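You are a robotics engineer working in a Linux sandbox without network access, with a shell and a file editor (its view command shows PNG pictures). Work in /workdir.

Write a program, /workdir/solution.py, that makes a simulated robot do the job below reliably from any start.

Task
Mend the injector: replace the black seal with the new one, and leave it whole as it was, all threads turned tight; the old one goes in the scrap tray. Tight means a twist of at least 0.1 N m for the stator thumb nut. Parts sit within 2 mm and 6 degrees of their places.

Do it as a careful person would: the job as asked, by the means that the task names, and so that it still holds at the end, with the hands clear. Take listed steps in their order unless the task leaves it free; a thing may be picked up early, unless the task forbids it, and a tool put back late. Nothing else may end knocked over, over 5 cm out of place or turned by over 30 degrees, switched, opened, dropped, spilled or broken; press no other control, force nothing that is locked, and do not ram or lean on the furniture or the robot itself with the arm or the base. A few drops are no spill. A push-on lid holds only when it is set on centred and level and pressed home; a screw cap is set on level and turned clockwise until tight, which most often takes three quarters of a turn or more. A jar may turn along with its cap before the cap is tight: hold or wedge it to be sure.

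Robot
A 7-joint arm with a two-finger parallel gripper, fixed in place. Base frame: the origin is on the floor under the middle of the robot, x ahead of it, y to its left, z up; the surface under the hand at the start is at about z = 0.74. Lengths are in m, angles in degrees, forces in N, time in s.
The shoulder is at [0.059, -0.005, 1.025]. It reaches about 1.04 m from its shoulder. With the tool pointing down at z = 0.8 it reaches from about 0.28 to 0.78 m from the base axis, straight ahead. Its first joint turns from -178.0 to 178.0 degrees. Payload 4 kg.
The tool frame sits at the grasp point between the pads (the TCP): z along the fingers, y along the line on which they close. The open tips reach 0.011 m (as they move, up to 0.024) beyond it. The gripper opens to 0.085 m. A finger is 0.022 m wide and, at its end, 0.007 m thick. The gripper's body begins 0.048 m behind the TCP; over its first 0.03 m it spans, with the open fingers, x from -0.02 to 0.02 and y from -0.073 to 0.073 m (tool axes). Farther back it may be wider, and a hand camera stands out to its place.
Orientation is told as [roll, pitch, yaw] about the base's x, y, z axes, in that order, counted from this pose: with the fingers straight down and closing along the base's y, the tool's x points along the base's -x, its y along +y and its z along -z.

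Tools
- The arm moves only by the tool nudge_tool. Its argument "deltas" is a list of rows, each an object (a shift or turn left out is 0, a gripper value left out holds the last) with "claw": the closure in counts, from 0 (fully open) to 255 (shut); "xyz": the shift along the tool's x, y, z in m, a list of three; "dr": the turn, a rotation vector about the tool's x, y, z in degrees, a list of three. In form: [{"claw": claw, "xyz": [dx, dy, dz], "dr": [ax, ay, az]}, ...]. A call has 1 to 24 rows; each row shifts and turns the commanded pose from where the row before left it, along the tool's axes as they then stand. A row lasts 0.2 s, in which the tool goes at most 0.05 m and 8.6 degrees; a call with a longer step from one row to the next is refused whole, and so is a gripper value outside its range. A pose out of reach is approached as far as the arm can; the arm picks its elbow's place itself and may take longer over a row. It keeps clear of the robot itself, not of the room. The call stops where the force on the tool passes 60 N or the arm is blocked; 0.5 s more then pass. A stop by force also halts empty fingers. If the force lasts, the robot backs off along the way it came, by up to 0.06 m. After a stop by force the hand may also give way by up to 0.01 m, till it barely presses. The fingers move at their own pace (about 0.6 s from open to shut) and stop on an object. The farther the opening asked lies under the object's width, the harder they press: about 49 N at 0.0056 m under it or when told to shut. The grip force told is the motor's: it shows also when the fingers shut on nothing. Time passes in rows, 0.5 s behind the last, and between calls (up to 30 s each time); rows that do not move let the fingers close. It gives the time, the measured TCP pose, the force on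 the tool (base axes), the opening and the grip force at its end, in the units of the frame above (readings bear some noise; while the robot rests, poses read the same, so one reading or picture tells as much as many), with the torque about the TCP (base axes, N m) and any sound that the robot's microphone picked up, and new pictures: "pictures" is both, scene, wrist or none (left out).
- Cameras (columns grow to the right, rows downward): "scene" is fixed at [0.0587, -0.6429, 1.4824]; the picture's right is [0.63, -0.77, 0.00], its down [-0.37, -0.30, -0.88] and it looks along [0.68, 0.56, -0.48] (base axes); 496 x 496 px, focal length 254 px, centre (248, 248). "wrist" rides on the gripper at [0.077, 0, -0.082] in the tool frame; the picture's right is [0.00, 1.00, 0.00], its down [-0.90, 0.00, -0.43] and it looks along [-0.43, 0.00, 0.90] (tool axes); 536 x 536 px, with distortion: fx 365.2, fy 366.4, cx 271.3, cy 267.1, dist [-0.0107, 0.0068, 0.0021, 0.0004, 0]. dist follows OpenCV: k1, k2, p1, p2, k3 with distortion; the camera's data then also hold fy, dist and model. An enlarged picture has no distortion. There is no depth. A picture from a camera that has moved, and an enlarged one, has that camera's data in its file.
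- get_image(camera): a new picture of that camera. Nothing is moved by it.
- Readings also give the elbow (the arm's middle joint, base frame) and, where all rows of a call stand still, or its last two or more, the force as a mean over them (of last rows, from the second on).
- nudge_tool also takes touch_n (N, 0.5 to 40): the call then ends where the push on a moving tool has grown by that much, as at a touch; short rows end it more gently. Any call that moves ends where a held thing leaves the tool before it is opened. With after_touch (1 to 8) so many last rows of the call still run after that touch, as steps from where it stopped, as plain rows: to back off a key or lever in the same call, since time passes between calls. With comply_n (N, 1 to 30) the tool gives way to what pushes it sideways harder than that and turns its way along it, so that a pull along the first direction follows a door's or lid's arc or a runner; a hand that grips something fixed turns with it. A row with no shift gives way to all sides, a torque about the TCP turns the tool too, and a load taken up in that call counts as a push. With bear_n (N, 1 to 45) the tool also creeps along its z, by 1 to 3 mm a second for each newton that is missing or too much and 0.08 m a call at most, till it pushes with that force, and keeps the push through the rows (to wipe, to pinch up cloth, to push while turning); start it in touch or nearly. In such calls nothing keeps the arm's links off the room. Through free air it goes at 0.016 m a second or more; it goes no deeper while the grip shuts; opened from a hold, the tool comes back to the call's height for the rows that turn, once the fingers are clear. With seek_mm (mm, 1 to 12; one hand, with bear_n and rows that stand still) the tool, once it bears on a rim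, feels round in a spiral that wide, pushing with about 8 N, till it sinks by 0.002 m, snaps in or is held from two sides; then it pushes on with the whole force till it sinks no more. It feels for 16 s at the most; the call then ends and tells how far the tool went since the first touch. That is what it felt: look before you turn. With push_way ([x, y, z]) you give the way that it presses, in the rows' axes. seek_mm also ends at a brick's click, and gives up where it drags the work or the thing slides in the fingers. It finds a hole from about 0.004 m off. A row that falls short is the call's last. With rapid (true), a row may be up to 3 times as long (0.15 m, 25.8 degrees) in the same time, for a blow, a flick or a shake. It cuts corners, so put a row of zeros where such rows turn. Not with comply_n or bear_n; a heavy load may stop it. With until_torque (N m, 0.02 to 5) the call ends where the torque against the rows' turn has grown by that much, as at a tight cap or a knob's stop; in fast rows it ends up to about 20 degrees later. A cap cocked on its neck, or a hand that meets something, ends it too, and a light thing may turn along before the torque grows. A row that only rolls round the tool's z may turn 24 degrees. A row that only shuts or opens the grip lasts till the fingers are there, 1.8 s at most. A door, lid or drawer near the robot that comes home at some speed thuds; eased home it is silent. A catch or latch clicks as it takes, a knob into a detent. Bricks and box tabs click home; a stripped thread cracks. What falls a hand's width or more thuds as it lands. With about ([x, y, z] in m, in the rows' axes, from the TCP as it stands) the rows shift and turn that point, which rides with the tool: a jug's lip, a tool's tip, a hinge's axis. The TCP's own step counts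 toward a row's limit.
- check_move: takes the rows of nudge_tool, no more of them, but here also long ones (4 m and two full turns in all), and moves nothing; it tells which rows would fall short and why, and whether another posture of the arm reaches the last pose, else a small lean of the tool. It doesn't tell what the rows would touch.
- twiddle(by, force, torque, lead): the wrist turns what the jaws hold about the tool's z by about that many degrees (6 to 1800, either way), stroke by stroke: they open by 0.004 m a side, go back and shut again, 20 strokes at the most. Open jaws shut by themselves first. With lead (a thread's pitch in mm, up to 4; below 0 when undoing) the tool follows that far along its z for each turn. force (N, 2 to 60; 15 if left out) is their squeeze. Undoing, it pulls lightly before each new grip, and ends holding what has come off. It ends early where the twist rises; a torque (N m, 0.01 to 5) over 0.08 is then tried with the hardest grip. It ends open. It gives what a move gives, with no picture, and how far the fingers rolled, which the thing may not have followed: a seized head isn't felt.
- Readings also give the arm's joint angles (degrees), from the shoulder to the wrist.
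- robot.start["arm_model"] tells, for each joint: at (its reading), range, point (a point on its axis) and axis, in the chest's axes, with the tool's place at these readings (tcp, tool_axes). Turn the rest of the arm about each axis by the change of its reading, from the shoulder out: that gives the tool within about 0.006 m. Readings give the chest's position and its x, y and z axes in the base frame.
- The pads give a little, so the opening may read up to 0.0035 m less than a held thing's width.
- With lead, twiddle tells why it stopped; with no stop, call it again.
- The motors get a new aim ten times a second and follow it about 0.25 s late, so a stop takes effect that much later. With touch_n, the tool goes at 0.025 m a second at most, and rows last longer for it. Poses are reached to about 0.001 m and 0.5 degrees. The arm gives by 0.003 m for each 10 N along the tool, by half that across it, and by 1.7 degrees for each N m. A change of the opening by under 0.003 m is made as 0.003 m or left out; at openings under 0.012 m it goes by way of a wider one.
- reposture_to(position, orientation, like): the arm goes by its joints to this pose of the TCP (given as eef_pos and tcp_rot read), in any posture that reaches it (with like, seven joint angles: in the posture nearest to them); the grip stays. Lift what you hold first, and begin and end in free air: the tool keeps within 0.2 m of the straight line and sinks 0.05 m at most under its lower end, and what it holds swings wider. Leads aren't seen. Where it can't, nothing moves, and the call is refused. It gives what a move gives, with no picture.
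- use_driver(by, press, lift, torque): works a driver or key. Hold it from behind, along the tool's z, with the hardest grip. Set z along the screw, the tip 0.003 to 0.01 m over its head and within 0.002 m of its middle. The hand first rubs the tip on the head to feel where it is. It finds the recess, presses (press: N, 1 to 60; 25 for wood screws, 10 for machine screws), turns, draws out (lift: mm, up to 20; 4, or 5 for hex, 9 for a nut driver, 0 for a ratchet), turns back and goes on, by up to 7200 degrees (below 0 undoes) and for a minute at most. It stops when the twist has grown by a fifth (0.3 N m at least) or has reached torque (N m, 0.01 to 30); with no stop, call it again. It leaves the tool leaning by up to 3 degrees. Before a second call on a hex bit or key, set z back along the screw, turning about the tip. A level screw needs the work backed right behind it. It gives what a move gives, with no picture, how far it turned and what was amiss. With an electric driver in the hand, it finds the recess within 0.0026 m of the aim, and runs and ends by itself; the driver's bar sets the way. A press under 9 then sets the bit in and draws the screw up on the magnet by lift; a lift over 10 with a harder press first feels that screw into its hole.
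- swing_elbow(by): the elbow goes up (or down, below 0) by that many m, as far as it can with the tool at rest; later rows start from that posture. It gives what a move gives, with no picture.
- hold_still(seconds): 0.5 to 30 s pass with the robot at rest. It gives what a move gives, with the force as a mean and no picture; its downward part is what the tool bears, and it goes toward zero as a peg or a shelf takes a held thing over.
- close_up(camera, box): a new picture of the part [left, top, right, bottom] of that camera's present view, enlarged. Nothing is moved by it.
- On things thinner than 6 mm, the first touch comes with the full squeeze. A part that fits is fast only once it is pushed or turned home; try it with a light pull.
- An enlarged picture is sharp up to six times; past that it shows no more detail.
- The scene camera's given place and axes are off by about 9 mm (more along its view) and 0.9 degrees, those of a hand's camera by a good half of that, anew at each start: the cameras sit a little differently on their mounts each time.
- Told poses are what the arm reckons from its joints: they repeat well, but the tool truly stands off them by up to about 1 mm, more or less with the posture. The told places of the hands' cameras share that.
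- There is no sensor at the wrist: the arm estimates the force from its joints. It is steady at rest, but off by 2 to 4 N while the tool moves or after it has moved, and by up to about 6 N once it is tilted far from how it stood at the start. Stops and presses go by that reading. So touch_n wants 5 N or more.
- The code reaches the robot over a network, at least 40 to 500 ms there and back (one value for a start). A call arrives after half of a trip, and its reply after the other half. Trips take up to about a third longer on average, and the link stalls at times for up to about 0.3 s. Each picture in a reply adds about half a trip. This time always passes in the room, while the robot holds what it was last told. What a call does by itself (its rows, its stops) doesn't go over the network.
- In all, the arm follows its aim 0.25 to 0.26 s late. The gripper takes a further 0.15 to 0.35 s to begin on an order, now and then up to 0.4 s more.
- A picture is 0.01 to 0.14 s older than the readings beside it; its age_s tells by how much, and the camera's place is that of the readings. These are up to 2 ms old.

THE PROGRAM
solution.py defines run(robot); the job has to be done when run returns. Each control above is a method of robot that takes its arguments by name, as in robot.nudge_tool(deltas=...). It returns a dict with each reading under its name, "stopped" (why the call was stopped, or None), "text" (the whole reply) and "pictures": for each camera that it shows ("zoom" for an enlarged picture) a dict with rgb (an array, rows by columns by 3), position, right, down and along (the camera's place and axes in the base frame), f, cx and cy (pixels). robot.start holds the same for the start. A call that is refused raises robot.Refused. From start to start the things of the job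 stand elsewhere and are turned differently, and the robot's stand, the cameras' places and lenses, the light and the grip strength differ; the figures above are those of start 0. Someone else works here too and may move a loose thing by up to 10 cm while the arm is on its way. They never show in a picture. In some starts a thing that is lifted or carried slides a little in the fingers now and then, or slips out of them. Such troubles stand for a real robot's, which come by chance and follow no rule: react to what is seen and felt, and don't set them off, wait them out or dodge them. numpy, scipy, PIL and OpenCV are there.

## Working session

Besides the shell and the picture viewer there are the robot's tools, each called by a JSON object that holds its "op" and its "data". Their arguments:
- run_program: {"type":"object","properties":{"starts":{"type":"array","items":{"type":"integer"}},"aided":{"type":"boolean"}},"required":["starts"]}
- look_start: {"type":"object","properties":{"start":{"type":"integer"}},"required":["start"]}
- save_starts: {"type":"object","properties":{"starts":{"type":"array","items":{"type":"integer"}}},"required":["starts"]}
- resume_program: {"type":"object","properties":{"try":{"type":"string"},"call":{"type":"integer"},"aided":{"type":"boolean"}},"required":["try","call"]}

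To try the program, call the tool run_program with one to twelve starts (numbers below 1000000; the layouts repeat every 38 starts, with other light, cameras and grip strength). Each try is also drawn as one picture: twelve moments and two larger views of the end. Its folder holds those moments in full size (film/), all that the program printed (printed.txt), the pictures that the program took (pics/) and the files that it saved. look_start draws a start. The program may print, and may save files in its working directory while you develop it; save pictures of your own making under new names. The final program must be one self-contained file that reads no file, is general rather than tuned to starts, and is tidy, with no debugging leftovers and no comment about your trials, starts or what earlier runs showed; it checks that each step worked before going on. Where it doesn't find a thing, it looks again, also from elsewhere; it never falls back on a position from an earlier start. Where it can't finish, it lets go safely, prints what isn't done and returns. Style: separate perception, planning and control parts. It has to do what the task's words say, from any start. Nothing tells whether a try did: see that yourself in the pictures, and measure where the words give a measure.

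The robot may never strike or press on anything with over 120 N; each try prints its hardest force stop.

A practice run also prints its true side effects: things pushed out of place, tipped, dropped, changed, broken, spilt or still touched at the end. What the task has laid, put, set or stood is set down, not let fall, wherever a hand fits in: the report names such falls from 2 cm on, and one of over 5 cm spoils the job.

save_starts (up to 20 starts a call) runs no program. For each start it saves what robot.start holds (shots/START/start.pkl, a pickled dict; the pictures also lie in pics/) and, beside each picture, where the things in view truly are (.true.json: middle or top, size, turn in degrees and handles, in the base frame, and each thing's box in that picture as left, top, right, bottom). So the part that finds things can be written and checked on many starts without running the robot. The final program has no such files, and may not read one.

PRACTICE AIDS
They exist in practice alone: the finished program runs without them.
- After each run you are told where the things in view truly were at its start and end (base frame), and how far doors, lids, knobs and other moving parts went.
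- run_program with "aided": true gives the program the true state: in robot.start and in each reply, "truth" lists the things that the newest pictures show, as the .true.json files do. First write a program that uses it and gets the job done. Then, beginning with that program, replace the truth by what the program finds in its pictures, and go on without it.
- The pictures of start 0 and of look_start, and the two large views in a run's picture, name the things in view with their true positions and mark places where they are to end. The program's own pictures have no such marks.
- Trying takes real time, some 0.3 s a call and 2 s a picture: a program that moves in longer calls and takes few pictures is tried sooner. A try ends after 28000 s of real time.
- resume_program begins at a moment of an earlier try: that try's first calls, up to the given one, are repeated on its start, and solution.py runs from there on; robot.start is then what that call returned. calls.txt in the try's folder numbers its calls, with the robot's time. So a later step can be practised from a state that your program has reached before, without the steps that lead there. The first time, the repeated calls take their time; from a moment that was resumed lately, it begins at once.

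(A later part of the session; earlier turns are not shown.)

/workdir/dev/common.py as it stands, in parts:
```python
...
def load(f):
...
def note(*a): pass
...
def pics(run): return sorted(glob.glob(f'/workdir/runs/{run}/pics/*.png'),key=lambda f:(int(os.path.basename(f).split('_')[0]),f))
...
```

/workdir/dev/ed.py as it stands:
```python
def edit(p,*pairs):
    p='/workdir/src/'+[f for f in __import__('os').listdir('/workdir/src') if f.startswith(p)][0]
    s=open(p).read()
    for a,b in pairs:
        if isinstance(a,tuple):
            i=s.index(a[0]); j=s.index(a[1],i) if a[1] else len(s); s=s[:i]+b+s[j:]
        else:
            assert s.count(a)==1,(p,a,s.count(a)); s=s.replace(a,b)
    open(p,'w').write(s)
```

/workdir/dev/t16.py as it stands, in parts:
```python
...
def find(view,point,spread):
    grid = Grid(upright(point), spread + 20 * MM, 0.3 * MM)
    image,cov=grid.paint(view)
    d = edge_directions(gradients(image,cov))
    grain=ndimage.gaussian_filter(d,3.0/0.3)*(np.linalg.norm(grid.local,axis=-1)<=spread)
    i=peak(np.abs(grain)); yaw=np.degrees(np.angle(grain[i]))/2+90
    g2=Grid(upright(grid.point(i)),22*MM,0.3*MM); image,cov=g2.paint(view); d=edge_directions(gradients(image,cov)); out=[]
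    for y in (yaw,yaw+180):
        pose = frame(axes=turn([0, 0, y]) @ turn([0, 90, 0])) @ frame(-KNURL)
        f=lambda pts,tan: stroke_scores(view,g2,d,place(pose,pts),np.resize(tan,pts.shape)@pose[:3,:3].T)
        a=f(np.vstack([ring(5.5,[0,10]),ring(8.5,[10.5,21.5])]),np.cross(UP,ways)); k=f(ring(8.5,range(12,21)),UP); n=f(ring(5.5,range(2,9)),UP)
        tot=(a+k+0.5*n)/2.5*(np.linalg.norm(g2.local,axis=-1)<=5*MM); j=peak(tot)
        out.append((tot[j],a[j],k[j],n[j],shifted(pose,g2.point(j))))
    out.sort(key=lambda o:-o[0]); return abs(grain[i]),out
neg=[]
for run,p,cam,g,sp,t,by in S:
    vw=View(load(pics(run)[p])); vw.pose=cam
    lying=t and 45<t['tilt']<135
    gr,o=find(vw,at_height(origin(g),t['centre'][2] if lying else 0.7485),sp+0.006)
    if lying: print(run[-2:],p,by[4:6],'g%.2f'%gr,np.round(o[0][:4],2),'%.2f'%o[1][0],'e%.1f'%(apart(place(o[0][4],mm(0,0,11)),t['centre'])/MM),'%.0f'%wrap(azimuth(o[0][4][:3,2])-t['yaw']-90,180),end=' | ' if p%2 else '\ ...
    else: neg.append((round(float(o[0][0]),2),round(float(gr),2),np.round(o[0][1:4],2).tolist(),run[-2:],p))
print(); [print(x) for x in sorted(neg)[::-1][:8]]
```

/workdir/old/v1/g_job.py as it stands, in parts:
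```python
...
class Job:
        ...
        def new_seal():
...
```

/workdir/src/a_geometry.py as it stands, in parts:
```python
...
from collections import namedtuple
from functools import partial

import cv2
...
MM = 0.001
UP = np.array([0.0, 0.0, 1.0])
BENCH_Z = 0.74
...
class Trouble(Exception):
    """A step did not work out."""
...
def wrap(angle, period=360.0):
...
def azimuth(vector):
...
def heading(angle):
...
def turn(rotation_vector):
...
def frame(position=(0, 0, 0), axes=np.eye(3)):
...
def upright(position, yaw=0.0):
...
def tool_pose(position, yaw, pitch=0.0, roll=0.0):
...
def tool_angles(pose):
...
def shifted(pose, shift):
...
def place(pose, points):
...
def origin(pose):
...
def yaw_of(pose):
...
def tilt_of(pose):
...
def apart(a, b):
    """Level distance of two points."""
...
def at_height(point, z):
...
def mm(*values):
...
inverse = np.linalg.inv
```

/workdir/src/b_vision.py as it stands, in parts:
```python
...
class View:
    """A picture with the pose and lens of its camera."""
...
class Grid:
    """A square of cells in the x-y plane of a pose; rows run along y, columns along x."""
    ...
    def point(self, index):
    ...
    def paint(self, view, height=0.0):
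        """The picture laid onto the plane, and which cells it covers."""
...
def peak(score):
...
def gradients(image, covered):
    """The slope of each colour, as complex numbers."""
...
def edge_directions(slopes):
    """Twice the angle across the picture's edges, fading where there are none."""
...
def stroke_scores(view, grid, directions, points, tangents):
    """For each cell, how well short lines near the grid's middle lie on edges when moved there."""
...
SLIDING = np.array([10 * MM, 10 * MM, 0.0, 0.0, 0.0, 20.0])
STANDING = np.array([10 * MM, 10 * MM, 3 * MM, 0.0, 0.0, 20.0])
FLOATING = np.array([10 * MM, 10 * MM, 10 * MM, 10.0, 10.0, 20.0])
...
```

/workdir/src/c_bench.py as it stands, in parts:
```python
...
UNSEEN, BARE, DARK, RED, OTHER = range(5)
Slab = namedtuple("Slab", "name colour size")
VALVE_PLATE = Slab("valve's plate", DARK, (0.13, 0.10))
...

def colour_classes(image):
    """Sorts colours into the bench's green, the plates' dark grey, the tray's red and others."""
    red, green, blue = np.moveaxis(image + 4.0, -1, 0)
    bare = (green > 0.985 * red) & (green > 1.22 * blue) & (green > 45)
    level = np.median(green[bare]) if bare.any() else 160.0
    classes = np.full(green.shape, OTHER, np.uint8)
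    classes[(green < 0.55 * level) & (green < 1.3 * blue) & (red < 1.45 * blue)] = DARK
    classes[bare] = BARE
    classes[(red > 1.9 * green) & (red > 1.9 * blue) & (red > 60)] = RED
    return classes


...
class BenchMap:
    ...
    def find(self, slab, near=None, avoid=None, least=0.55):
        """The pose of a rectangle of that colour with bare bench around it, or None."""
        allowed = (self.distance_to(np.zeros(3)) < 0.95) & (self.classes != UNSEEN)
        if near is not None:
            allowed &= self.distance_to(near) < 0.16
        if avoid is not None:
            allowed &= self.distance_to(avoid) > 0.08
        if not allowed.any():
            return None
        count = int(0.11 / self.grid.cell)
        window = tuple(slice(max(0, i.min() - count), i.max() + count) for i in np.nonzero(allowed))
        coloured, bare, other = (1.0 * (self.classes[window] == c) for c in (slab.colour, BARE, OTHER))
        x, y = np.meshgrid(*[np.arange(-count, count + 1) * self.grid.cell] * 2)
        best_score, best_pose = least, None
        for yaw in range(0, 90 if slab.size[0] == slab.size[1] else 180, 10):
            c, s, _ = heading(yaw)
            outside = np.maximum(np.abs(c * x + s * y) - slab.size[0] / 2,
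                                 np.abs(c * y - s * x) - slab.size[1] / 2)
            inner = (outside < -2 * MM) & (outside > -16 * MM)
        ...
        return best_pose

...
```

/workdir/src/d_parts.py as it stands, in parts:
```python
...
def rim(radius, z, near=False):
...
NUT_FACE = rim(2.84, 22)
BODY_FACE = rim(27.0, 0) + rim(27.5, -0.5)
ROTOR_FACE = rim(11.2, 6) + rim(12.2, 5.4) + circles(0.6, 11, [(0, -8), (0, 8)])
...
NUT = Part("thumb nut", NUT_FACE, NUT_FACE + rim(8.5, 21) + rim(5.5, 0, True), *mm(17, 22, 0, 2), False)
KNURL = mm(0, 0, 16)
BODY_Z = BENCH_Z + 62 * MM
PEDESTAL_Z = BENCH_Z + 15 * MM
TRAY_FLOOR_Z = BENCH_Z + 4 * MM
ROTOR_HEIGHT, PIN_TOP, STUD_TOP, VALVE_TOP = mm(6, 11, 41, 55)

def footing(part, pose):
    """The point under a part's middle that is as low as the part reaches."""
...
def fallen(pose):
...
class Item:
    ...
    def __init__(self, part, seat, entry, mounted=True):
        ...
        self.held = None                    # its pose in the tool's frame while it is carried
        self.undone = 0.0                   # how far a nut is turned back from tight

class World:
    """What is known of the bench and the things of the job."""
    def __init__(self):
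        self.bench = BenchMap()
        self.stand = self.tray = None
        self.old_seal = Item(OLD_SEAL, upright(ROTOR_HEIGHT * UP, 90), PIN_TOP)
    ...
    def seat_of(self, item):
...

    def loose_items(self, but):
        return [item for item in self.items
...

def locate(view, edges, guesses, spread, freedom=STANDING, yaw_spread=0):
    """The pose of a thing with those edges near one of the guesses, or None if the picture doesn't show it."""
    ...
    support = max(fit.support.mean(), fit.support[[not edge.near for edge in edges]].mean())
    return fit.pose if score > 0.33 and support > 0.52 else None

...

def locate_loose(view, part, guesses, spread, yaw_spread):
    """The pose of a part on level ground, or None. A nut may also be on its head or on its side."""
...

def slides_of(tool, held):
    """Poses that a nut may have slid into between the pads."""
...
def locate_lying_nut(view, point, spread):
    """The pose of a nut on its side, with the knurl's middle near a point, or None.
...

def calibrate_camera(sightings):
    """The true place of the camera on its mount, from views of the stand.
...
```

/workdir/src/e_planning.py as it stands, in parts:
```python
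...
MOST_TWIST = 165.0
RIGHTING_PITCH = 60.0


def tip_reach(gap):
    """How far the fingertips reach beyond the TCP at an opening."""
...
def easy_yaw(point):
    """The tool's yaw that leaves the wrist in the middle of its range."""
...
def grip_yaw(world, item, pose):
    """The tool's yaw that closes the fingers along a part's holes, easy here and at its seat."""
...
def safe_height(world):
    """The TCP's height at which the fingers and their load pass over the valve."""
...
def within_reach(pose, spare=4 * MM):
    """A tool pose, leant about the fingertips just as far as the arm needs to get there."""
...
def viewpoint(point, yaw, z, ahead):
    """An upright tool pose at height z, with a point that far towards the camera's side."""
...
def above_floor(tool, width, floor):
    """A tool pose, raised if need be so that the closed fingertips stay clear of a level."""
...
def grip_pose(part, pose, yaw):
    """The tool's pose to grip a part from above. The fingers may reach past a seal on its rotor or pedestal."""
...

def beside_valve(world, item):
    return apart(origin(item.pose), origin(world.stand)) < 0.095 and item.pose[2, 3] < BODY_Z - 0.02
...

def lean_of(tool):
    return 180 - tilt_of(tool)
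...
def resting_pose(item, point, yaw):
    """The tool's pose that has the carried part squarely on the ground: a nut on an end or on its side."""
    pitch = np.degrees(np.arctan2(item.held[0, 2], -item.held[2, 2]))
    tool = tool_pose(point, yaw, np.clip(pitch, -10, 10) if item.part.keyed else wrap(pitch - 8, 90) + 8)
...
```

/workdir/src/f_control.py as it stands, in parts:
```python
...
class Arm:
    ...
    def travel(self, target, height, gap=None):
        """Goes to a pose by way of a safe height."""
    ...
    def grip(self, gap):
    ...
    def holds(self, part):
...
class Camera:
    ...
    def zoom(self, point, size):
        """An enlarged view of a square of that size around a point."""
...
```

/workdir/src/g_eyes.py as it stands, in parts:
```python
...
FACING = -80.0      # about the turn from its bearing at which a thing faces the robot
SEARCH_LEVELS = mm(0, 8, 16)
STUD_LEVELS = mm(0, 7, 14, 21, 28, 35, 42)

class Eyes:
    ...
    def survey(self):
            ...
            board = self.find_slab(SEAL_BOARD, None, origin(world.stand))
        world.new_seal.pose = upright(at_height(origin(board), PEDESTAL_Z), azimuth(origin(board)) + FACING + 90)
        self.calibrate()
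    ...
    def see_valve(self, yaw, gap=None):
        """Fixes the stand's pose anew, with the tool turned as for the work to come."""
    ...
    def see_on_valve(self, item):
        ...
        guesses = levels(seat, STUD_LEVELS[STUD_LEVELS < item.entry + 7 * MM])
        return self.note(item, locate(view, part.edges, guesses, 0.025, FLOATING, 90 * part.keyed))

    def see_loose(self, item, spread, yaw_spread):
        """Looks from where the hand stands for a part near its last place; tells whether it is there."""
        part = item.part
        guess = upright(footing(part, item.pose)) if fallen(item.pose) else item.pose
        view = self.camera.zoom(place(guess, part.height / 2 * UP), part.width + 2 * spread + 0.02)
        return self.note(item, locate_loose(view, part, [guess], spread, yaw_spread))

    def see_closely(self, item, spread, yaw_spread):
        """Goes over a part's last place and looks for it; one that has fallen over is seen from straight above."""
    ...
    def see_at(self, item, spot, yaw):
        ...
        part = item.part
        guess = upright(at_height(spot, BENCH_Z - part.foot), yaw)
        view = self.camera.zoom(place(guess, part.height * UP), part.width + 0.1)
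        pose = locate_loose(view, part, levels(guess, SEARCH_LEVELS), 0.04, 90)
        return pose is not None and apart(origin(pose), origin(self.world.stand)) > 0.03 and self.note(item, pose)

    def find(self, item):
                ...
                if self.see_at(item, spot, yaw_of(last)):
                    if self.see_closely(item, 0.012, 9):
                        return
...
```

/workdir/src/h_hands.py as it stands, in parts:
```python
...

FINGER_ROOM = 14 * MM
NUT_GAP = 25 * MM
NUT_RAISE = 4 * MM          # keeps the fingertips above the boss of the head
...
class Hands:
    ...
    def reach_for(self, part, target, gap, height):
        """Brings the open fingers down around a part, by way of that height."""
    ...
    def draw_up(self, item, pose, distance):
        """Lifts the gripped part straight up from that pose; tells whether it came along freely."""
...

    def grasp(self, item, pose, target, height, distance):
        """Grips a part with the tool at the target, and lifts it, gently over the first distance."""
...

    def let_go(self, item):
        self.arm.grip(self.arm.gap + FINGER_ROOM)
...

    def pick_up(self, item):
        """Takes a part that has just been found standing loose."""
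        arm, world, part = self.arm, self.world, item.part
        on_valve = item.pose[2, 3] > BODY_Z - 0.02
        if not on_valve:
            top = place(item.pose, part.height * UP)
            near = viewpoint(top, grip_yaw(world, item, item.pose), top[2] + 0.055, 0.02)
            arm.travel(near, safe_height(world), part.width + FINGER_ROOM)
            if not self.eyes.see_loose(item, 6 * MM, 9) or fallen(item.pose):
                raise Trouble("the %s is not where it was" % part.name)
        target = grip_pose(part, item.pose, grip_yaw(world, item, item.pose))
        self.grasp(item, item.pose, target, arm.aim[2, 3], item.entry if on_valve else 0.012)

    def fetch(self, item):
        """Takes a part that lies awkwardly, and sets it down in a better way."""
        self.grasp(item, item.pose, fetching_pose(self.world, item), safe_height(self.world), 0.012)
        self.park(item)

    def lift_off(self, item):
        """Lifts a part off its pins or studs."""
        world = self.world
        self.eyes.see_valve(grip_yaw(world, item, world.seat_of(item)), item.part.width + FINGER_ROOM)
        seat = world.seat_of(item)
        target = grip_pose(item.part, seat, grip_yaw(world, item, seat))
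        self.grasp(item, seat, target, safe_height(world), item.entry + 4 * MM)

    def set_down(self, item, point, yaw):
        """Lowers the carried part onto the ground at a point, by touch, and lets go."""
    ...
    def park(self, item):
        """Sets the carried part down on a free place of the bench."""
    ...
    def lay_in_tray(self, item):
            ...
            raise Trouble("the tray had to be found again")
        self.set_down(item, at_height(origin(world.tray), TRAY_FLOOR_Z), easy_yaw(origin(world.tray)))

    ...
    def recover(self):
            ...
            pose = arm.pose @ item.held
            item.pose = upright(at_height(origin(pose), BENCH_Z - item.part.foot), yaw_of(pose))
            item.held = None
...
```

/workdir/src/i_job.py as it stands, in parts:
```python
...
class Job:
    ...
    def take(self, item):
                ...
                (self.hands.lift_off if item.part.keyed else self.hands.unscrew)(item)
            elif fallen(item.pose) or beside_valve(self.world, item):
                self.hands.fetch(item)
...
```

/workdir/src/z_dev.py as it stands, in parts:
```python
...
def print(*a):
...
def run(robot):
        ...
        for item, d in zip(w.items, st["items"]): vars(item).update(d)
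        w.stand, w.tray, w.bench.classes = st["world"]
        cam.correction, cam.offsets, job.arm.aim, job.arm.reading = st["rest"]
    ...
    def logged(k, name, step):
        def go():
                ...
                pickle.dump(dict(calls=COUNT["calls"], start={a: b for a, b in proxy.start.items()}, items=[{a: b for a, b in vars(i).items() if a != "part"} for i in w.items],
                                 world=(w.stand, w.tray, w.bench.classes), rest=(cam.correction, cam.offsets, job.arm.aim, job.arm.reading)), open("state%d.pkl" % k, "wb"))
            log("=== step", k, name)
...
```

```bash
cd /workdir && python3 - <<'EOF'
exec(open('/workdir/dev/ed.py').read())
edit('c_',
(('Slab = namedtuple','def colour_classes'),'''Slab = namedtuple("Slab", "name colour size floor top")     # heights of its middle and of its edge
VALVE_PLATE = Slab("valve's plate", DARK, mm(130, 100), *mm(22, 22))
SEAL_BOARD = Slab("new seal's board", DARK, mm(90, 90), *mm(8, 8))
SCRAP_TRAY = Slab("scrap tray", RED, mm(110, 90), *mm(4, 28))


def outside_of(slab, pose, points):
    """How far points lie outside a slab's outline; below 0 within it."""
    return (np.abs(place(inverse(pose), points)[..., :2]) - slab.size / 2).max(-1)


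'''),
('''        x, y = np.meshgrid(*[np.arange(-count, count + 1) * self.grid.cell] * 2)
''','''        around = Grid(frame(), count * self.grid.cell, self.grid.cell).local
'''),
(("            c, s, _ = heading(yaw)","            inner = "),'''            outside = outside_of(slab, upright([0, 0, 0], yaw), around)
'''))

edit('d_',
("BODY_FACE = rim","NUT_FOOT = rim(2.84, 21) + rim(3.9, 22) + rim(5.5, 22)\nBODY_FACE = rim"),
("TRAY_FLOOR_Z = BENCH_Z + 4 * MM\n",""),
("        self.undone = 0.0 ","        self.balked = []                    # the tool's yaws at which the fingers did not get to it\n        self.undone = 0.0 "),
("self.stand = self.tray = None","self.stand = self.tray = self.board = None"),
("    def loose_items(self, but):",'''    def slabs(self):
        return [(VALVE_PLATE, self.stand), (SEAL_BOARD, self.board), (SCRAP_TRAY, self.tray)]

    def ground(self, point):
        """The point of the bench, of a plate or of the tray's floor that lies under a point."""
        floors = [slab.floor for slab, pose in self.slabs() if outside_of(slab, pose, point) < 3 * MM]
        return at_height(point, BENCH_Z + max(floors, default=0.0))

    def loose_items(self, but):'''),
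("def locate(view, edges, guesses, spread, freedom=STANDING, yaw_spread=0):","def locate(view, edges, guesses, spread, freedom=STANDING, yaw_spread=0, least=0.33):"),
("if score > 0.33 and support","if score > least and support"),
(("def locate_loose","def slides_of"),'''def locate_loose(view, world, part, guess, spread, yaw_spread):
    """The pose of a part on level ground near the guess, or None. A nut may be on its head or side."""
    ground = world.ground(footing(part, guess))
    heights = [BENCH_Z, ground[2]] + [guess[2, 3] + part.foot] * part.keyed
    guesses = [upright(at_height(ground, z - part.foot), yaw_of(guess)) for z in np.unique(np.round(heights, 3))]
    if part.keyed:
        return locate(view, part.edges, guesses, spread, STANDING, yaw_spread, 0.45)
    pose = locate(view, NUT_FOOT, guesses, spread, SLIDING, least=0.6)
    if pose is not None:
        pose = pose @ frame(NUT.height * UP, turn([180, 0, 0]))
    else:
        pose = locate(view, NUT.edges, guesses, spread, SLIDING, least=0.6)
    if pose is None:
        pose = locate_lying_nut(view, ground + NUT.width / 2 * UP, spread + 6 * MM)
    if pose is None:
        return None
    sight, foot = origin(pose) - origin(view.pose), footing(NUT, pose)
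    return shifted(pose, sight / sight[2] * (world.ground(foot)[2] - foot[2]))


'''),
(("    grid = Grid(upright(point), spread + 20","def calibrate_camera"),'''    grid = Grid(upright(point), spread + 20 * MM, 0.3 * MM)
    directions = edge_directions(gradients(*grid.paint(view)))
    allowed = np.linalg.norm(grid.local, axis=-1) <= spread
    grain = ndimage.gaussian_filter(directions, 3 * MM / grid.cell)[allowed]
    stripe_yaws = np.degrees(np.angle(-grain[np.abs(grain) > 0.45])) / 2
    ways = np.array([heading(angle) for angle in np.linspace(115, 245, 33)])
    ends = [(5.5, 0), (5.5, 10), (8.5, 10.5), (8.5, 21.5)]
    sides = [(5.5, 3), (5.5, 7), (8.5, 13), (8.5, 15), (8.5, 17), (8.5, 19)]
    points = np.vstack([radius * ways + z * UP for radius, z in ends + sides]) * MM
    tangents = np.vstack([np.cross(UP, ways)] * len(ends) + [np.tile(UP, (len(ways), 1))] * len(sides))
    best_score, best_pose = 0.45, None
    for yaw in range(0, 360, 5):
        if not (np.abs(wrap(stripe_yaws - yaw, 180)) < 4).any():
            continue
        pose = frame(axes=turn([0, 0, yaw]) @ turn([0, 90, 0])) @ frame(-KNURL)
        score = allowed * stroke_scores(view, grid, directions, place(pose, points), tangents @ pose[:3, :3].T)
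        index = peak(score)
        if score[index] > best_score:
            best_score, best_pose = score[index], shifted(pose, grid.point(index))
    return best_pose


'''))

edit('e_',
("RIGHTING_PITCH = 60.0","RIGHTING_PITCH = 60.0\nFINGER_ROOM = 14 * MM\nVALVE_RADIUS = 30 * MM"),
(("def beside_valve","def lean_of"),'''def on_valve(pose):
    return pose[2, 3] > BODY_Z - 0.012


def crowding(world, item, tool, gap):
    """How far the open hand comes too close to what stands around a loose part."""
    sections = [(11 * MM, gap / 2, tip_reach(gap)), (11 * MM, gap / 2 + 7 * MM, tip_reach(gap)),
                (11 * MM, gap / 2 + 12 * MM, -0.01), (0.02, gap / 2 + 0.03, -0.048), (0.038, 0.045, -0.078)]
    outline = [[a * x, b * y, z] for x, y, z in sections for a in (-1, 0, 1) for b in (-1, 0, 1) if a or b]
    points = place(tool, outline + [[0.09, y, -0.07] for y in (-0.045, 0, 0.045)])

    def from_column(middle, radius):
        return np.linalg.norm(points[:, :2] - middle[:2], axis=1) - radius

    obstacles = [(from_column(origin(world.stand), VALVE_RADIUS), BODY_Z + VALVE_TOP)]
    obstacles += [(from_column(origin(other.pose), other.part.width / 2), other.pose[2, 3] + other.part.height)
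                  for other in world.loose_items(but=item)]
    for slab, pose in world.slabs():
        outside = outside_of(slab, pose, points)
        obstacles.append((outside if slab.floor == slab.top else np.abs(outside + 2 * MM) - 2 * MM, BENCH_Z + slab.top))
    return max(np.where(points[:, 2] < top - 1 * MM, 5 * MM - distance, 0).max(initial=0) for distance, top in obstacles)


def near_viewpoint(world, item):
    top = place(item.pose, item.part.height * UP)
    return viewpoint(top, grip_yaw(world, item, item.pose), top[2] + 0.055, 0.02)


def awkward(world, item):
    """Whether a loose part can't be gripped in the way that it has to be put on."""
    if on_valve(item.pose):
        return False
    tools = [near_viewpoint(world, item), grip_pose(item.part, item.pose, grip_yaw(world, item, item.pose))]
    return (fallen(item.pose) or len(item.balked) > 1
            or any(crowding(world, item, tool, item.part.width + FINGER_ROOM) > 0 for tool in tools))


def side_grip(item, yaw, pitch, aside=0.0):
    """A tool pose with a loose part between the fingertips, and how wide the part is that way."""
    part, ground = item.part, footing(item.part, item.pose)
    rims = [(part.width / 2, z) for z in (part.foot, part.height)] if part.keyed else mm([5.5, 0], [8.5, 10], [8.5, 22])
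    outline = place(item.pose, [radius * heading(angle) + z * UP for radius, z in rims for angle in range(0, 360, 30)])
    middle, closing = ground + 7 * MM * UP if part.keyed else place(item.pose, KNURL), heading(yaw + 90)
    across = (outline - middle) @ closing
    width = np.ptp(across)
    tool = tool_pose([0, 0, 0], yaw, pitch)
    on_pad = [aside - 5.5 * MM * pitch / RIGHTING_PITCH, 0, tip_reach(width) - 5.5 * MM]
    tool = shifted(tool, middle + (across.min() + width / 2) * closing - place(tool, on_pad))
    return above_floor(within_reach(tool, 6 * MM), width, ground[2]), width


def fetching_grip(world, item):
    """The tool's pose and opening to grip a part that lies awkwardly.

    A fallen nut is first gripped from above, to be parked with its knurl towards the robot. There it is
    gripped with the hand tipped forward, so that tipping the hand back stands it up.
    """
    where = footing(item.part, item.pose)
    easy = easy_yaw(where)
    wish = wrap(azimuth(item.pose[:3, 2]) - easy) if abs(tilt_of(item.pose) - 90) < 45 else 0.0
    at_parking = item.parked is not None and apart(where, item.parked) < 0.04
    if fallen(item.pose) and at_parking and abs(wish) < 25 and not item.balked:
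        tool, width = side_grip(item, easy + wish, RIGHTING_PITCH)
        return tool, width + FINGER_ROOM
    choices = []
    for change, pitch, aside in product(range(-180, 180, 15), (0, -20, 20), mm(0, -4, 4, -8, 8)):
        twist = np.clip(wrap(wish + change), -MOST_TWIST, MOST_TWIST)
        tool, width = side_grip(item, easy + twist, pitch, aside)
        gap = width + 0.7 * FINGER_ROOM
        cost = (10 * crowding(world, item, tool, gap) + abs(aside) + 2 * (width - item.part.width)) / MM
        cost += abs(change) / 30 + abs(pitch) / 4 + 60 * sum(abs(wrap(easy + twist - yaw, 180)) < 35 for yaw in item.balked)
        choices.append((cost, tool, gap))
    return min(choices, key=lambda choice: choice[0])[1:]


'''),
("    pitch = np.degrees(np.arctan2(item.held[0, 2], -item.held[2, 2]))","    pitch = np.degrees(np.arctan2(item.held[0, 2], -item.held[2, 2])) * (abs(item.held[1, 2]) < 0.9)"),
)
edit('a_',("from functools import partial","from functools import partial\nfrom itertools import product"))

edit('g_',
("SEARCH_LEVELS = mm(0, 8, 16)\n",""),
("        world.new_seal.pose = upright(at_height(origin(board)","        world.board = board\n        world.new_seal.pose = upright(at_height(origin(board)"),
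("0.025, FLOATING, 90 * part.keyed))","0.025, FLOATING, 90 * part.keyed, 0.5))"),
(("    def see_loose","    def see_closely"),'''    def see_loose(self, item, spread, yaw_spread):
        """Looks from where the hand stands for a part near its last place; tells whether it is there."""
        part = item.part
        view = self.camera.zoom(place(item.pose, part.height / 2 * UP), part.width + 2 * spread + 0.02)
        return self.note(item, locate_loose(view, self.world, part, item.pose, spread, yaw_spread))

'''),
(("        guess = upright(at_height(spot, BENCH_Z - part.foot), yaw)","        return pose is not None and apart"),'''        guess = upright(self.world.ground(spot) - part.foot * UP, yaw)
        view = self.camera.zoom(place(guess, part.height / 2 * UP), part.width + 0.1)
        pose = locate_loose(view, self.world, part, guess, 0.04, 90)
'''),
("self.see_closely(item, 0.012, 9)","self.see_closely(item, 0.02, 9)"),
)
edit('h_',
("FINGER_ROOM = 14 * MM\n",""),
(("    def grasp(self","    def let_go"),'''    def grasp(self, item, pose, target, gap, height, distance):
        """Grips a part with the tool at the target, and lifts it, gently over the first distance."""
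        part = item.part
        item.balked.append(tool_angles(target)[2])
        self.reach_for(part, target, gap, height)
        item.balked.clear()
        self.arm.grip(0.0)
        if not self.arm.holds(part):
            raise Trouble("the fingers missed the " + part.name)
        if not self.draw_up(item, pose, distance):
            raise Trouble("the %s sticks" % part.name)

'''),
(("    def pick_up","    def set_down"),'''    def pick_up(self, item):
        """Takes a part that has just been found standing loose."""
        arm, world, gap = self.arm, self.world, item.part.width + FINGER_ROOM
        if not on_valve(item.pose):
            arm.travel(near_viewpoint(world, item), safe_height(world), gap)
            if not self.eyes.see_loose(item, 6 * MM, 9) or fallen(item.pose):
                raise Trouble("the %s is not where it was" % item.part.name)
        target = grip_pose(item.part, item.pose, grip_yaw(world, item, item.pose))
        self.grasp(item, item.pose, target, gap, arm.aim[2, 3], item.entry if on_valve(item.pose) else 0.012)

    def fetch(self, item):
        """Takes a part that lies awkwardly, and sets it down in a better way."""
        self.grasp(item, item.pose, *fetching_grip(self.world, item), safe_height(self.world), 0.012)
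        self.park(item)

    def lift_off(self, item):
        """Lifts a part off its pins or studs."""
        world, gap = self.world, item.part.width + FINGER_ROOM
        self.eyes.see_valve(grip_yaw(world, item, world.seat_of(item)), gap)
        seat = world.seat_of(item)
        target = grip_pose(item.part, seat, grip_yaw(world, item, seat))
        self.grasp(item, seat, target, gap, safe_height(world), item.entry + 4 * MM)

'''),
("at_height(origin(world.tray), TRAY_FLOOR_Z)","world.ground(origin(world.tray))"),
("upright(at_height(origin(pose), BENCH_Z - item.part.foot), yaw_of(pose))","upright(self.world.ground(origin(pose)) - item.part.foot * UP, yaw_of(pose))"),
)
edit('i_',("elif fallen(item.pose) or beside_valve(self.world, item):","elif awkward(self.world, item):"))
edit('z_',("w.stand, w.tray, w.bench.classes = st","w.stand, w.tray, w.board, w.bench.classes = st"),("world=(w.stand, w.tray, w.bench.classes)","world=(w.stand, w.tray, w.board, w.bench.classes)"))
EOF
cat > dev/t17.py <<'EOF'
exec(open('/workdir/dev/common.py').read())
import time,collections
S=pickle.load(open('/workdir/dev/set.pkl','rb')); C=collections.defaultdict(list); W={}; t0=time.time()
for run,p,cam,g,sp,t,by in S:
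    if run not in W:
        w=W[run]=World(); st=pickle.load(open(f'/workdir/runs/{run}/state1.pkl','rb')); w.stand,w.tray=st['world'][:2]; w.board=st['items'][1]['pose']
    w=W[run]; vw=View(load(pics(run)[p])); vw.pose=cam
    pose=locate_loose(vw,w,NUT,upright(origin(g)),sp,9)
    k=(by,t and round(t['tilt']/90),None if pose is None else round(tilt_of(pose)/90))
    C[k].append((run[-2:],p) if k[1]!=k[2] or t is None else round(np.linalg.norm(place(pose,mm(0,0,11))-t['centre'])/MM,1))
for k in sorted(C,key=str): print(k,len(C[k]),'' if k[1] is None and k[2] is None else C[k])
print((time.time()-t0)/len(S))
EOF
timeout 570 python3 dev/t17.py | sed 's/np.float64//g; s/[()]//g'
```

```text
'see_at', 0, 0 1 [0.6]
'see_at', 1, 1 36 [1.9, 5.1, 1.0, 2.6, 1.4, 5.0, 3.2, 1.3, 1.5, 0.7, 1.5, 1.6, 1.5, 2.0, 0.9, 3.4, 1.4, 1.1, 1.5, 1.0, 1.3, 1.2, 4.7, 0.6, 1.1, 1.1, 0.8, 0.6, 1.3, 2.0, 0.9, 0.5, 1.6, 1.4, 1.0, 0.7]
'see_at', 1, None 2 ['12', 571, '31', 60]
'see_at', 2, 2 20 [1.1, 2.1, 0.9, 0.6, 1.7, 1.5, 1.0, 1.3, 0.4, 0.9, 1.4, 1.9, 0.7, 1.7, 1.1, 2.3, 1.0, 1.9, 1.9, 1.1]
'see_at', None, 1 1 ['12', 670]
'see_at', None, 2 3 ['63', 110, '63', 113, '63', 196]
'see_at', None, None 184 
'see_loose', 0, 0 18 [1.0, 0.9, 1.5, 1.4, 0.7, 0.8, 1.4, 1.2, 0.3, 0.5, 0.5, 0.6, 0.8, 0.1, 0.3, 0.2, 0.3, 0.1]
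'see_loose', 1, 1 35 [0.9, 1.8, 1.1, 1.1, 2.5, 3.3, 1.4, 1.0, 0.9, 1.7, 1.7, 1.5, 1.3, 0.8, 1.0, 0.8, 1.3, 0.7, 1.6, 0.9, 1.1, 2.6, 0.9, 0.6, 0.7, 0.7, 0.6, 2.7, 1.0, 0.8, 0.6, 0.5, 1.2, 1.6, 0.7]
'see_loose', 2, 2 6 [0.1, 0.2, 0.1, 0.6, 0.1, 0.1]
0.5455260853362239
```

```bash
cd /workdir; ls; wc -l src/*; cat build.sh; ls runs | tail -20
```

```text
build.sh
dev
old
pics
runs
shots
solution.py
src
start0
  108 src/a_geometry.py
  222 src/b_vision.py
  109 src/c_bench.py
  225 src/d_parts.py
  195 src/e_planning.py
  195 src/f_control.py
  215 src/g_eyes.py
  237 src/h_hands.py
  113 src/i_job.py
  117 src/z_dev.py
 1736 total
#!/bin/bash
cd /workdir; cat src/[a-y]_*.py > solution.py
if [ "$1" != final ]; then cat src/z_dev.py >> solution.py; echo "$1" >> solution.py; fi
python3 -c "import ast;ast.parse(open('solution.py').read())"
008_start7
009_start1
009_start10
009_start37
010_start0
010_start1
010_start10
010_start22
010_start37
010_start5
011_start5
012_start5
013_start47
013_start48
013_start60
013_start63
014_start12
014_start20
014_start3
014_start31
```

```bash
cd /workdir; cat src/a_*.py src/b_*.py
```

```text
"""Replaces the rotor seal of an injector valve and puts the valve together again.

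Parts of this file: geometry, perception, planning, control, and the job itself.
Lengths are in m, angles in degrees, poses are 4 x 4 matrices in the base frame.
"""
from collections import namedtuple
from functools import partial
from itertools import product

import cv2
import numpy as np
from scipy import ndimage, signal
from scipy.optimize import least_squares
from scipy.spatial.transform import Rotation

# ======================================================================================
# Geometry
# ======================================================================================

MM = 0.001
UP = np.array([0.0, 0.0, 1.0])
BENCH_Z = 0.74
TOOL_DOWN = np.diag([-1.0, 1.0, -1.0])
CAMERA_MOUNT = np.array([0.077, 0.0, -0.082])
FULL_GAP = 0.085


class Trouble(Exception):
    """A step did not work out."""


class Slipped(Trouble):
    """The held part has left the fingers."""


def wrap(angle, period=360.0):
    return (angle + period / 2) % period - period / 2


def azimuth(vector):
    return np.degrees(np.arctan2(vector[1], vector[0]))


def heading(angle):
    return np.array([np.cos(np.radians(angle)), np.sin(np.radians(angle)), 0.0])


def turn(rotation_vector):
    return Rotation.from_rotvec(rotation_vector, degrees=True).as_matrix()


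def frame(position=(0, 0, 0), axes=np.eye(3)):
    pose = np.eye(4)
    pose[:3, :3], pose[:3, 3] = axes, position
    return pose


def upright(position, yaw=0.0):
    return frame(position, turn([0, 0, yaw]))


def tool_pose(position, yaw, pitch=0.0, roll=0.0):
    lean = Rotation.from_euler("xyz", [roll, pitch, yaw], degrees=True)
    return frame(position, lean.as_matrix() @ TOOL_DOWN)


def tool_angles(pose):
    return Rotation.from_matrix(pose[:3, :3] @ TOOL_DOWN).as_euler("xyz", degrees=True)


def shifted(pose, shift):
    return frame(pose[:3, 3] + shift, pose[:3, :3])


def levels(pose, heights):
    return [shifted(pose, height * UP) for height in heights]


def place(pose, points):
    return np.asarray(points, float) @ pose[:3, :3].T + pose[:3, 3]


def origin(pose):
    return pose[:3, 3].copy()


def yaw_of(pose):
    return azimuth(pose[:3, 0])


def tilt_of(pose):
    return np.degrees(np.arccos(np.clip(pose[2, 2], -1, 1)))


def apart(a, b):
    """Level distance of two points."""
    return float(np.hypot(a[0] - b[0], a[1] - b[1]))


def at_height(point, z):
    return np.array([point[0], point[1], z])


def mm(*values):
    return np.array(values, float) * MM


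inverse = np.linalg.inv


# ======================================================================================
# Perception: pictures, maps and edges
# ======================================================================================

class View:
    """A picture with the pose and lens of its camera."""

    def __init__(self, picture, correction=np.eye(4), bias=np.zeros(3)):
        axes = np.column_stack([picture["right"], picture["down"], picture["along"]])
        self.told = frame(np.asarray(picture["position"]) - bias,
                          Rotation.from_matrix(axes).as_matrix())
        self.pose = self.told @ correction
        self.rgb = np.asarray(picture["rgb"], np.float32)
        self.focal = np.array([picture["f"], picture.get("fy", picture["f"])])
        self.centre = np.array([picture["cx"], picture["cy"]]) - 0.5
        self.dist = picture.get("dist")

    def project(self, points, pose=None):
        pose = self.pose if pose is None else pose
        local = (np.asarray(points, float) - pose[:3, 3]) @ pose[:3, :3]
        flat = np.clip(local[..., :2] / np.maximum(local[..., 2:], 1e-4), -3, 3)
        if self.dist is not None:
            k1, k2, p1, p2 = self.dist[:4]
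            x, y = flat[..., 0], flat[..., 1]
            r2 = x * x + y * y
            gain = 1 + k1 * r2 + k2 * r2 * r2
            flat = np.stack([x * gain + 2 * p1 * x * y + p2 * (r2 + 2 * x * x),
                             y * gain + 2 * p2 * x * y + p1 * (r2 + 2 * y * y)], -1)
        return flat * self.focal + self.centre

    def pixel_size(self, point):
        return (point - origin(self.pose)) @ self.pose[:3, 2] / self.focal[0]

    def shows(self, pixels, margin=1):
        height, width = self.rgb.shape[:2]
        return ((pixels >= margin) & (pixels < np.array([width, height]) - 1 - margin)).all(-1)

    def sample(self, pixels, blur=0.0):
        image = cv2.GaussianBlur(self.rgb, (0, 0), blur) if blur > 0.3 else self.rgb
        return cv2.remap(image, pixels.astype(np.float32), None, cv2.INTER_LINEAR,
                         borderMode=cv2.BORDER_REPLICATE)


class Grid:
    """A square of cells in the x-y plane of a pose; rows run along y, columns along x."""

    def __init__(self, pose, half, cell):
        self.pose, self.cell, self.count = pose, cell, int(round(half / cell))
        steps = np.arange(-self.count, self.count + 1) * cell
        x, y = np.meshgrid(steps, steps)
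        self.local = np.stack([x, y, np.zeros_like(x)], -1)

    def points(self, height=0.0):
        return place(self.pose, self.local + height * UP)

    def point(self, index):
        return place(self.pose, self.local[tuple(index)])

    def paint(self, view, height=0.0):
        """The picture laid onto the plane, and which cells it covers."""
        pixels = view.project(self.points(height))
        blur = 0.4 * self.cell / abs(view.pixel_size(origin(self.pose)))
        return view.sample(pixels, min(blur, 4.0)), view.shows(pixels)


def peak(score):
    return np.unravel_index(np.argmax(score), score.shape)


def correlate(image, kernel):
    """Slides a kernel over an image; complex values count as directions."""
    kind = np.complex64 if np.iscomplexobj(image) else np.float32
    return signal.fftconvolve(image.astype(kind), kernel[::-1, ::-1].conj().astype(kind), "same").real


# A circular edge of a part: its middle and radius in the part's frame; "dark" where it is
# darker inside; "near" where only the side that faces the camera can be seen.
Edge = namedtuple("Edge", "middle radius dark near", defaults=(False, False))


def gradients(image, covered):
    """The slope of each colour, as complex numbers."""
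    smooth = np.log(cv2.GaussianBlur(image, (0, 0), 1.1) + 12.0)
    return (cv2.Sobel(smooth, cv2.CV_32F, 1, 0) + 1j * cv2.Sobel(smooth, cv2.CV_32F, 0, 1)) / 8 * covered[..., None]


def edge_directions(slopes):
    """Twice the angle across the picture's edges, fading where there are none."""
    return (slopes ** 2).mean(-1) / ((np.abs(slopes) ** 2).mean(-1) + 0.015 ** 2)


def circle_scores(slopes, radius, dark):
    """For each cell, how well a circle of that many cells around it lies on edges (0 to 1)."""
    span = np.arange(-int(radius + 3), int(radius + 3) + 1)
    x, y = np.meshgrid(span, span)
    band = np.exp(-0.5 * ((np.hypot(x, y) - radius) / 0.7) ** 2)
    outward = np.exp(1j * np.arctan2(y, x))
    if dark:
        grey = slopes.mean(-1)
        return correlate(grey / (np.abs(grey) + 0.04), band * outward / band.sum())
    return correlate(edge_directions(slopes), band * outward ** 2 / band.sum())


def stroke_scores(view, grid, directions, points, tangents):
    """For each cell, how well short lines near the grid's middle lie on edges when moved there."""
    eye = place(inverse(grid.pose), origin(view.pose))

    def flatten(local):
        return (eye + (local - eye) * eye[2] / (eye[2] - local[:, 2:])) @ [1, 1j, 0] / grid.cell

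    cells = flatten(points)
    across = np.exp(1j * np.angle(1j * (flatten(points + 1e-4 * tangents) - cells)))
    half = int(np.abs(cells).max()) + 1
    kernel = np.zeros((2 * half + 1, 2 * half + 1), complex)
    np.add.at(kernel, tuple(np.round([cells.imag, cells.real]).astype(int) + half), across ** 2 / len(points))
    return correlate(directions, kernel)


def search_edges(view, edges, guess, spread, yaws, cell):
    """The pose in the guess's plane, within spread, at which the edges match best; its score."""
    edges = [edge for edge in edges if not edge.near]
    extent = max(np.hypot(*edge.middle[:2]) + edge.radius for edge in edges)
    grid = Grid(guess, spread + extent + 4 * cell, cell)
    maps = {}
    for edge in edges:
        key = (edge.middle[2], edge.radius, edge.dark)
        if key not in maps:
            maps[key] = circle_scores(gradients(*grid.paint(view, edge.middle[2])), edge.radius / cell, edge.dark)
    allowed = np.linalg.norm(grid.local, axis=-1) <= spread + cell
    best_score, best_pose = -np.inf, guess
    for yaw in yaws:
        total = 0.0
        for edge in edges:
            dx, dy, _ = turn([0, 0, yaw]) @ edge.middle / cell
            scores = maps[edge.middle[2], edge.radius, edge.dark]
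            total = total + cv2.warpAffine(scores, np.float32([[1, 0, -dx], [0, 1, -dy]]), scores.shape)
        total = np.where(allowed, total / len(edges), -1.0)
        index = peak(total)
        if total[index] > best_score:
            best_score, best_pose = float(total[index]), guess @ upright(grid.local[index], yaw)
    return best_pose, best_score


def edge_points(view, edges, pose):
    """Points along the edges in the part's frame: place, outward way, and number of their edge."""
    eye = place(inverse(pose), origin(view.pose))
    points, outward, owner = [], [], []
    for number, edge in enumerate(edges):
        count = int(np.clip(edge.radius / MM * 6, 28, 120))
        ways = np.array([heading(angle) for angle in np.arange(count) * 360 / count])
        rim = edge.middle + edge.radius * ways
        sight = (eye - rim) / np.linalg.norm(eye - rim, axis=1, keepdims=True)
        keep = (sight * ways).sum(1) > 0.1 if edge.near else np.ones(count, bool)
        points.append(rim[keep])
        outward.append(ways[keep])
        owner.append(np.full(keep.sum(), number))
    return np.vstack(points), np.vstack(outward), np.concatenate(owner)


def trace_edges(view, pose, points, outward, dark, reach):
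    """Finds the edge across each point, within reach: its pixel, its normal and its weight."""
    pixels = view.project(place(pose, points))
    along = view.project(place(pose, points + 1e-4 * np.cross(UP, outward))) - pixels
    normals = along[:, ::-1] * [1, -1] / np.maximum(np.linalg.norm(along, axis=1, keepdims=True), 1e-9)
    away = view.project(place(pose, points + 1e-4 * outward)) - pixels
    normals *= np.where((normals * away).sum(1) < 0, -1, 1)[:, None]
    width = max(2.5, reach / view.pixel_size(origin(pose)))
    offsets = np.arange(-np.ceil(width) - 2, np.ceil(width) + 2.1, 0.5)
    profiles = view.sample(pixels[:, None] + offsets[:, None] * normals[:, None], 1.0)
    slope = np.gradient(profiles, 0.5, axis=1)
    strength = np.where(dark[:, None], np.maximum(slope.mean(-1), 0), np.sqrt((slope ** 2).mean(-1)))
    contrast = strength / (profiles.mean(-1) + 25)
    inner = strength[:, 1:-1]
    crest = (inner >= strength[:, :-2]) & (inner > strength[:, 2:]) & (np.abs(offsets[1:-1]) <= width)
    merit = np.tanh(contrast[:, 1:-1] / 0.06) * crest * np.exp(-0.7 * (offsets[1:-1] / width) ** 2)
    rows, best = np.arange(len(points)), merit.argmax(1) + 1
    before, at, after = (strength[rows, best + k] for k in (-1, 0, 1))
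    exact = offsets[best] + 0.25 * np.clip((after - before) / (2 * at - before - after + 1e-6), -1, 1)
    weights = np.clip((contrast[rows, best] - 0.008) / 0.025, 0, 1) * (merit.max(1) > 0)
    return pixels + exact[:, None] * normals, normals, weights * view.shows(pixels, 3)


Fit = namedtuple("Fit", "pose support")
SLIDING = np.array([10 * MM, 10 * MM, 0.0, 0.0, 0.0, 20.0])
STANDING = np.array([10 * MM, 10 * MM, 3 * MM, 0.0, 0.0, 20.0])
FLOATING = np.array([10 * MM, 10 * MM, 10 * MM, 10.0, 10.0, 20.0])


def fit_edges(view, edges, guess, freedom, reach=0.8 * MM):
    """Refines a pose until the part's edges lie on those of the picture.

    freedom tells how far the pose may be off along and about its own axes. The support is
    the share of each edge that was found where the fitted pose puts it.
    """
    def posed(values):
        step = np.zeros(6)
        step[freedom > 0] = values * freedom[freedom > 0]
        return guess @ frame(step[:3], turn(step[3:]))

    values = np.zeros((freedom > 0).sum())
    size = view.pixel_size(origin(guess))
    for width in reach * np.array([1.0, 1.0, 0.6, 0.4, 0.3]):
        points, outward, owner = edge_points(view, edges, posed(values))
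        dark = np.array([edge.dark for edge in edges])[owner]
        found, normals, weights = trace_edges(view, posed(values), points, outward, dark, width)

        def misses(trial):
            return ((view.project(place(posed(trial), points)) - found) * normals).sum(1)

        scale = max(0.5, 0.25 * width / size)
        for _ in range(5):
            miss = misses(values)
            slopes = np.column_stack([(misses(values + 1e-4 * unit) - miss) / 1e-4
                                      for unit in np.eye(len(values))])
            trust = weights / (1 + (miss / scale) ** 2) ** 2 / 4
            values = values - np.linalg.solve(slopes.T @ (trust[:, None] * slopes) + np.eye(len(values)),
                                              slopes.T @ (trust * miss) + values)
    good = weights * (np.abs(misses(values)) < max(1.2, 0.12 * MM / size))
    support = np.array([good[owner == n].sum() / max(1, (owner == n).sum()) for n in range(len(edges))])
    return Fit(posed(values), support)
```

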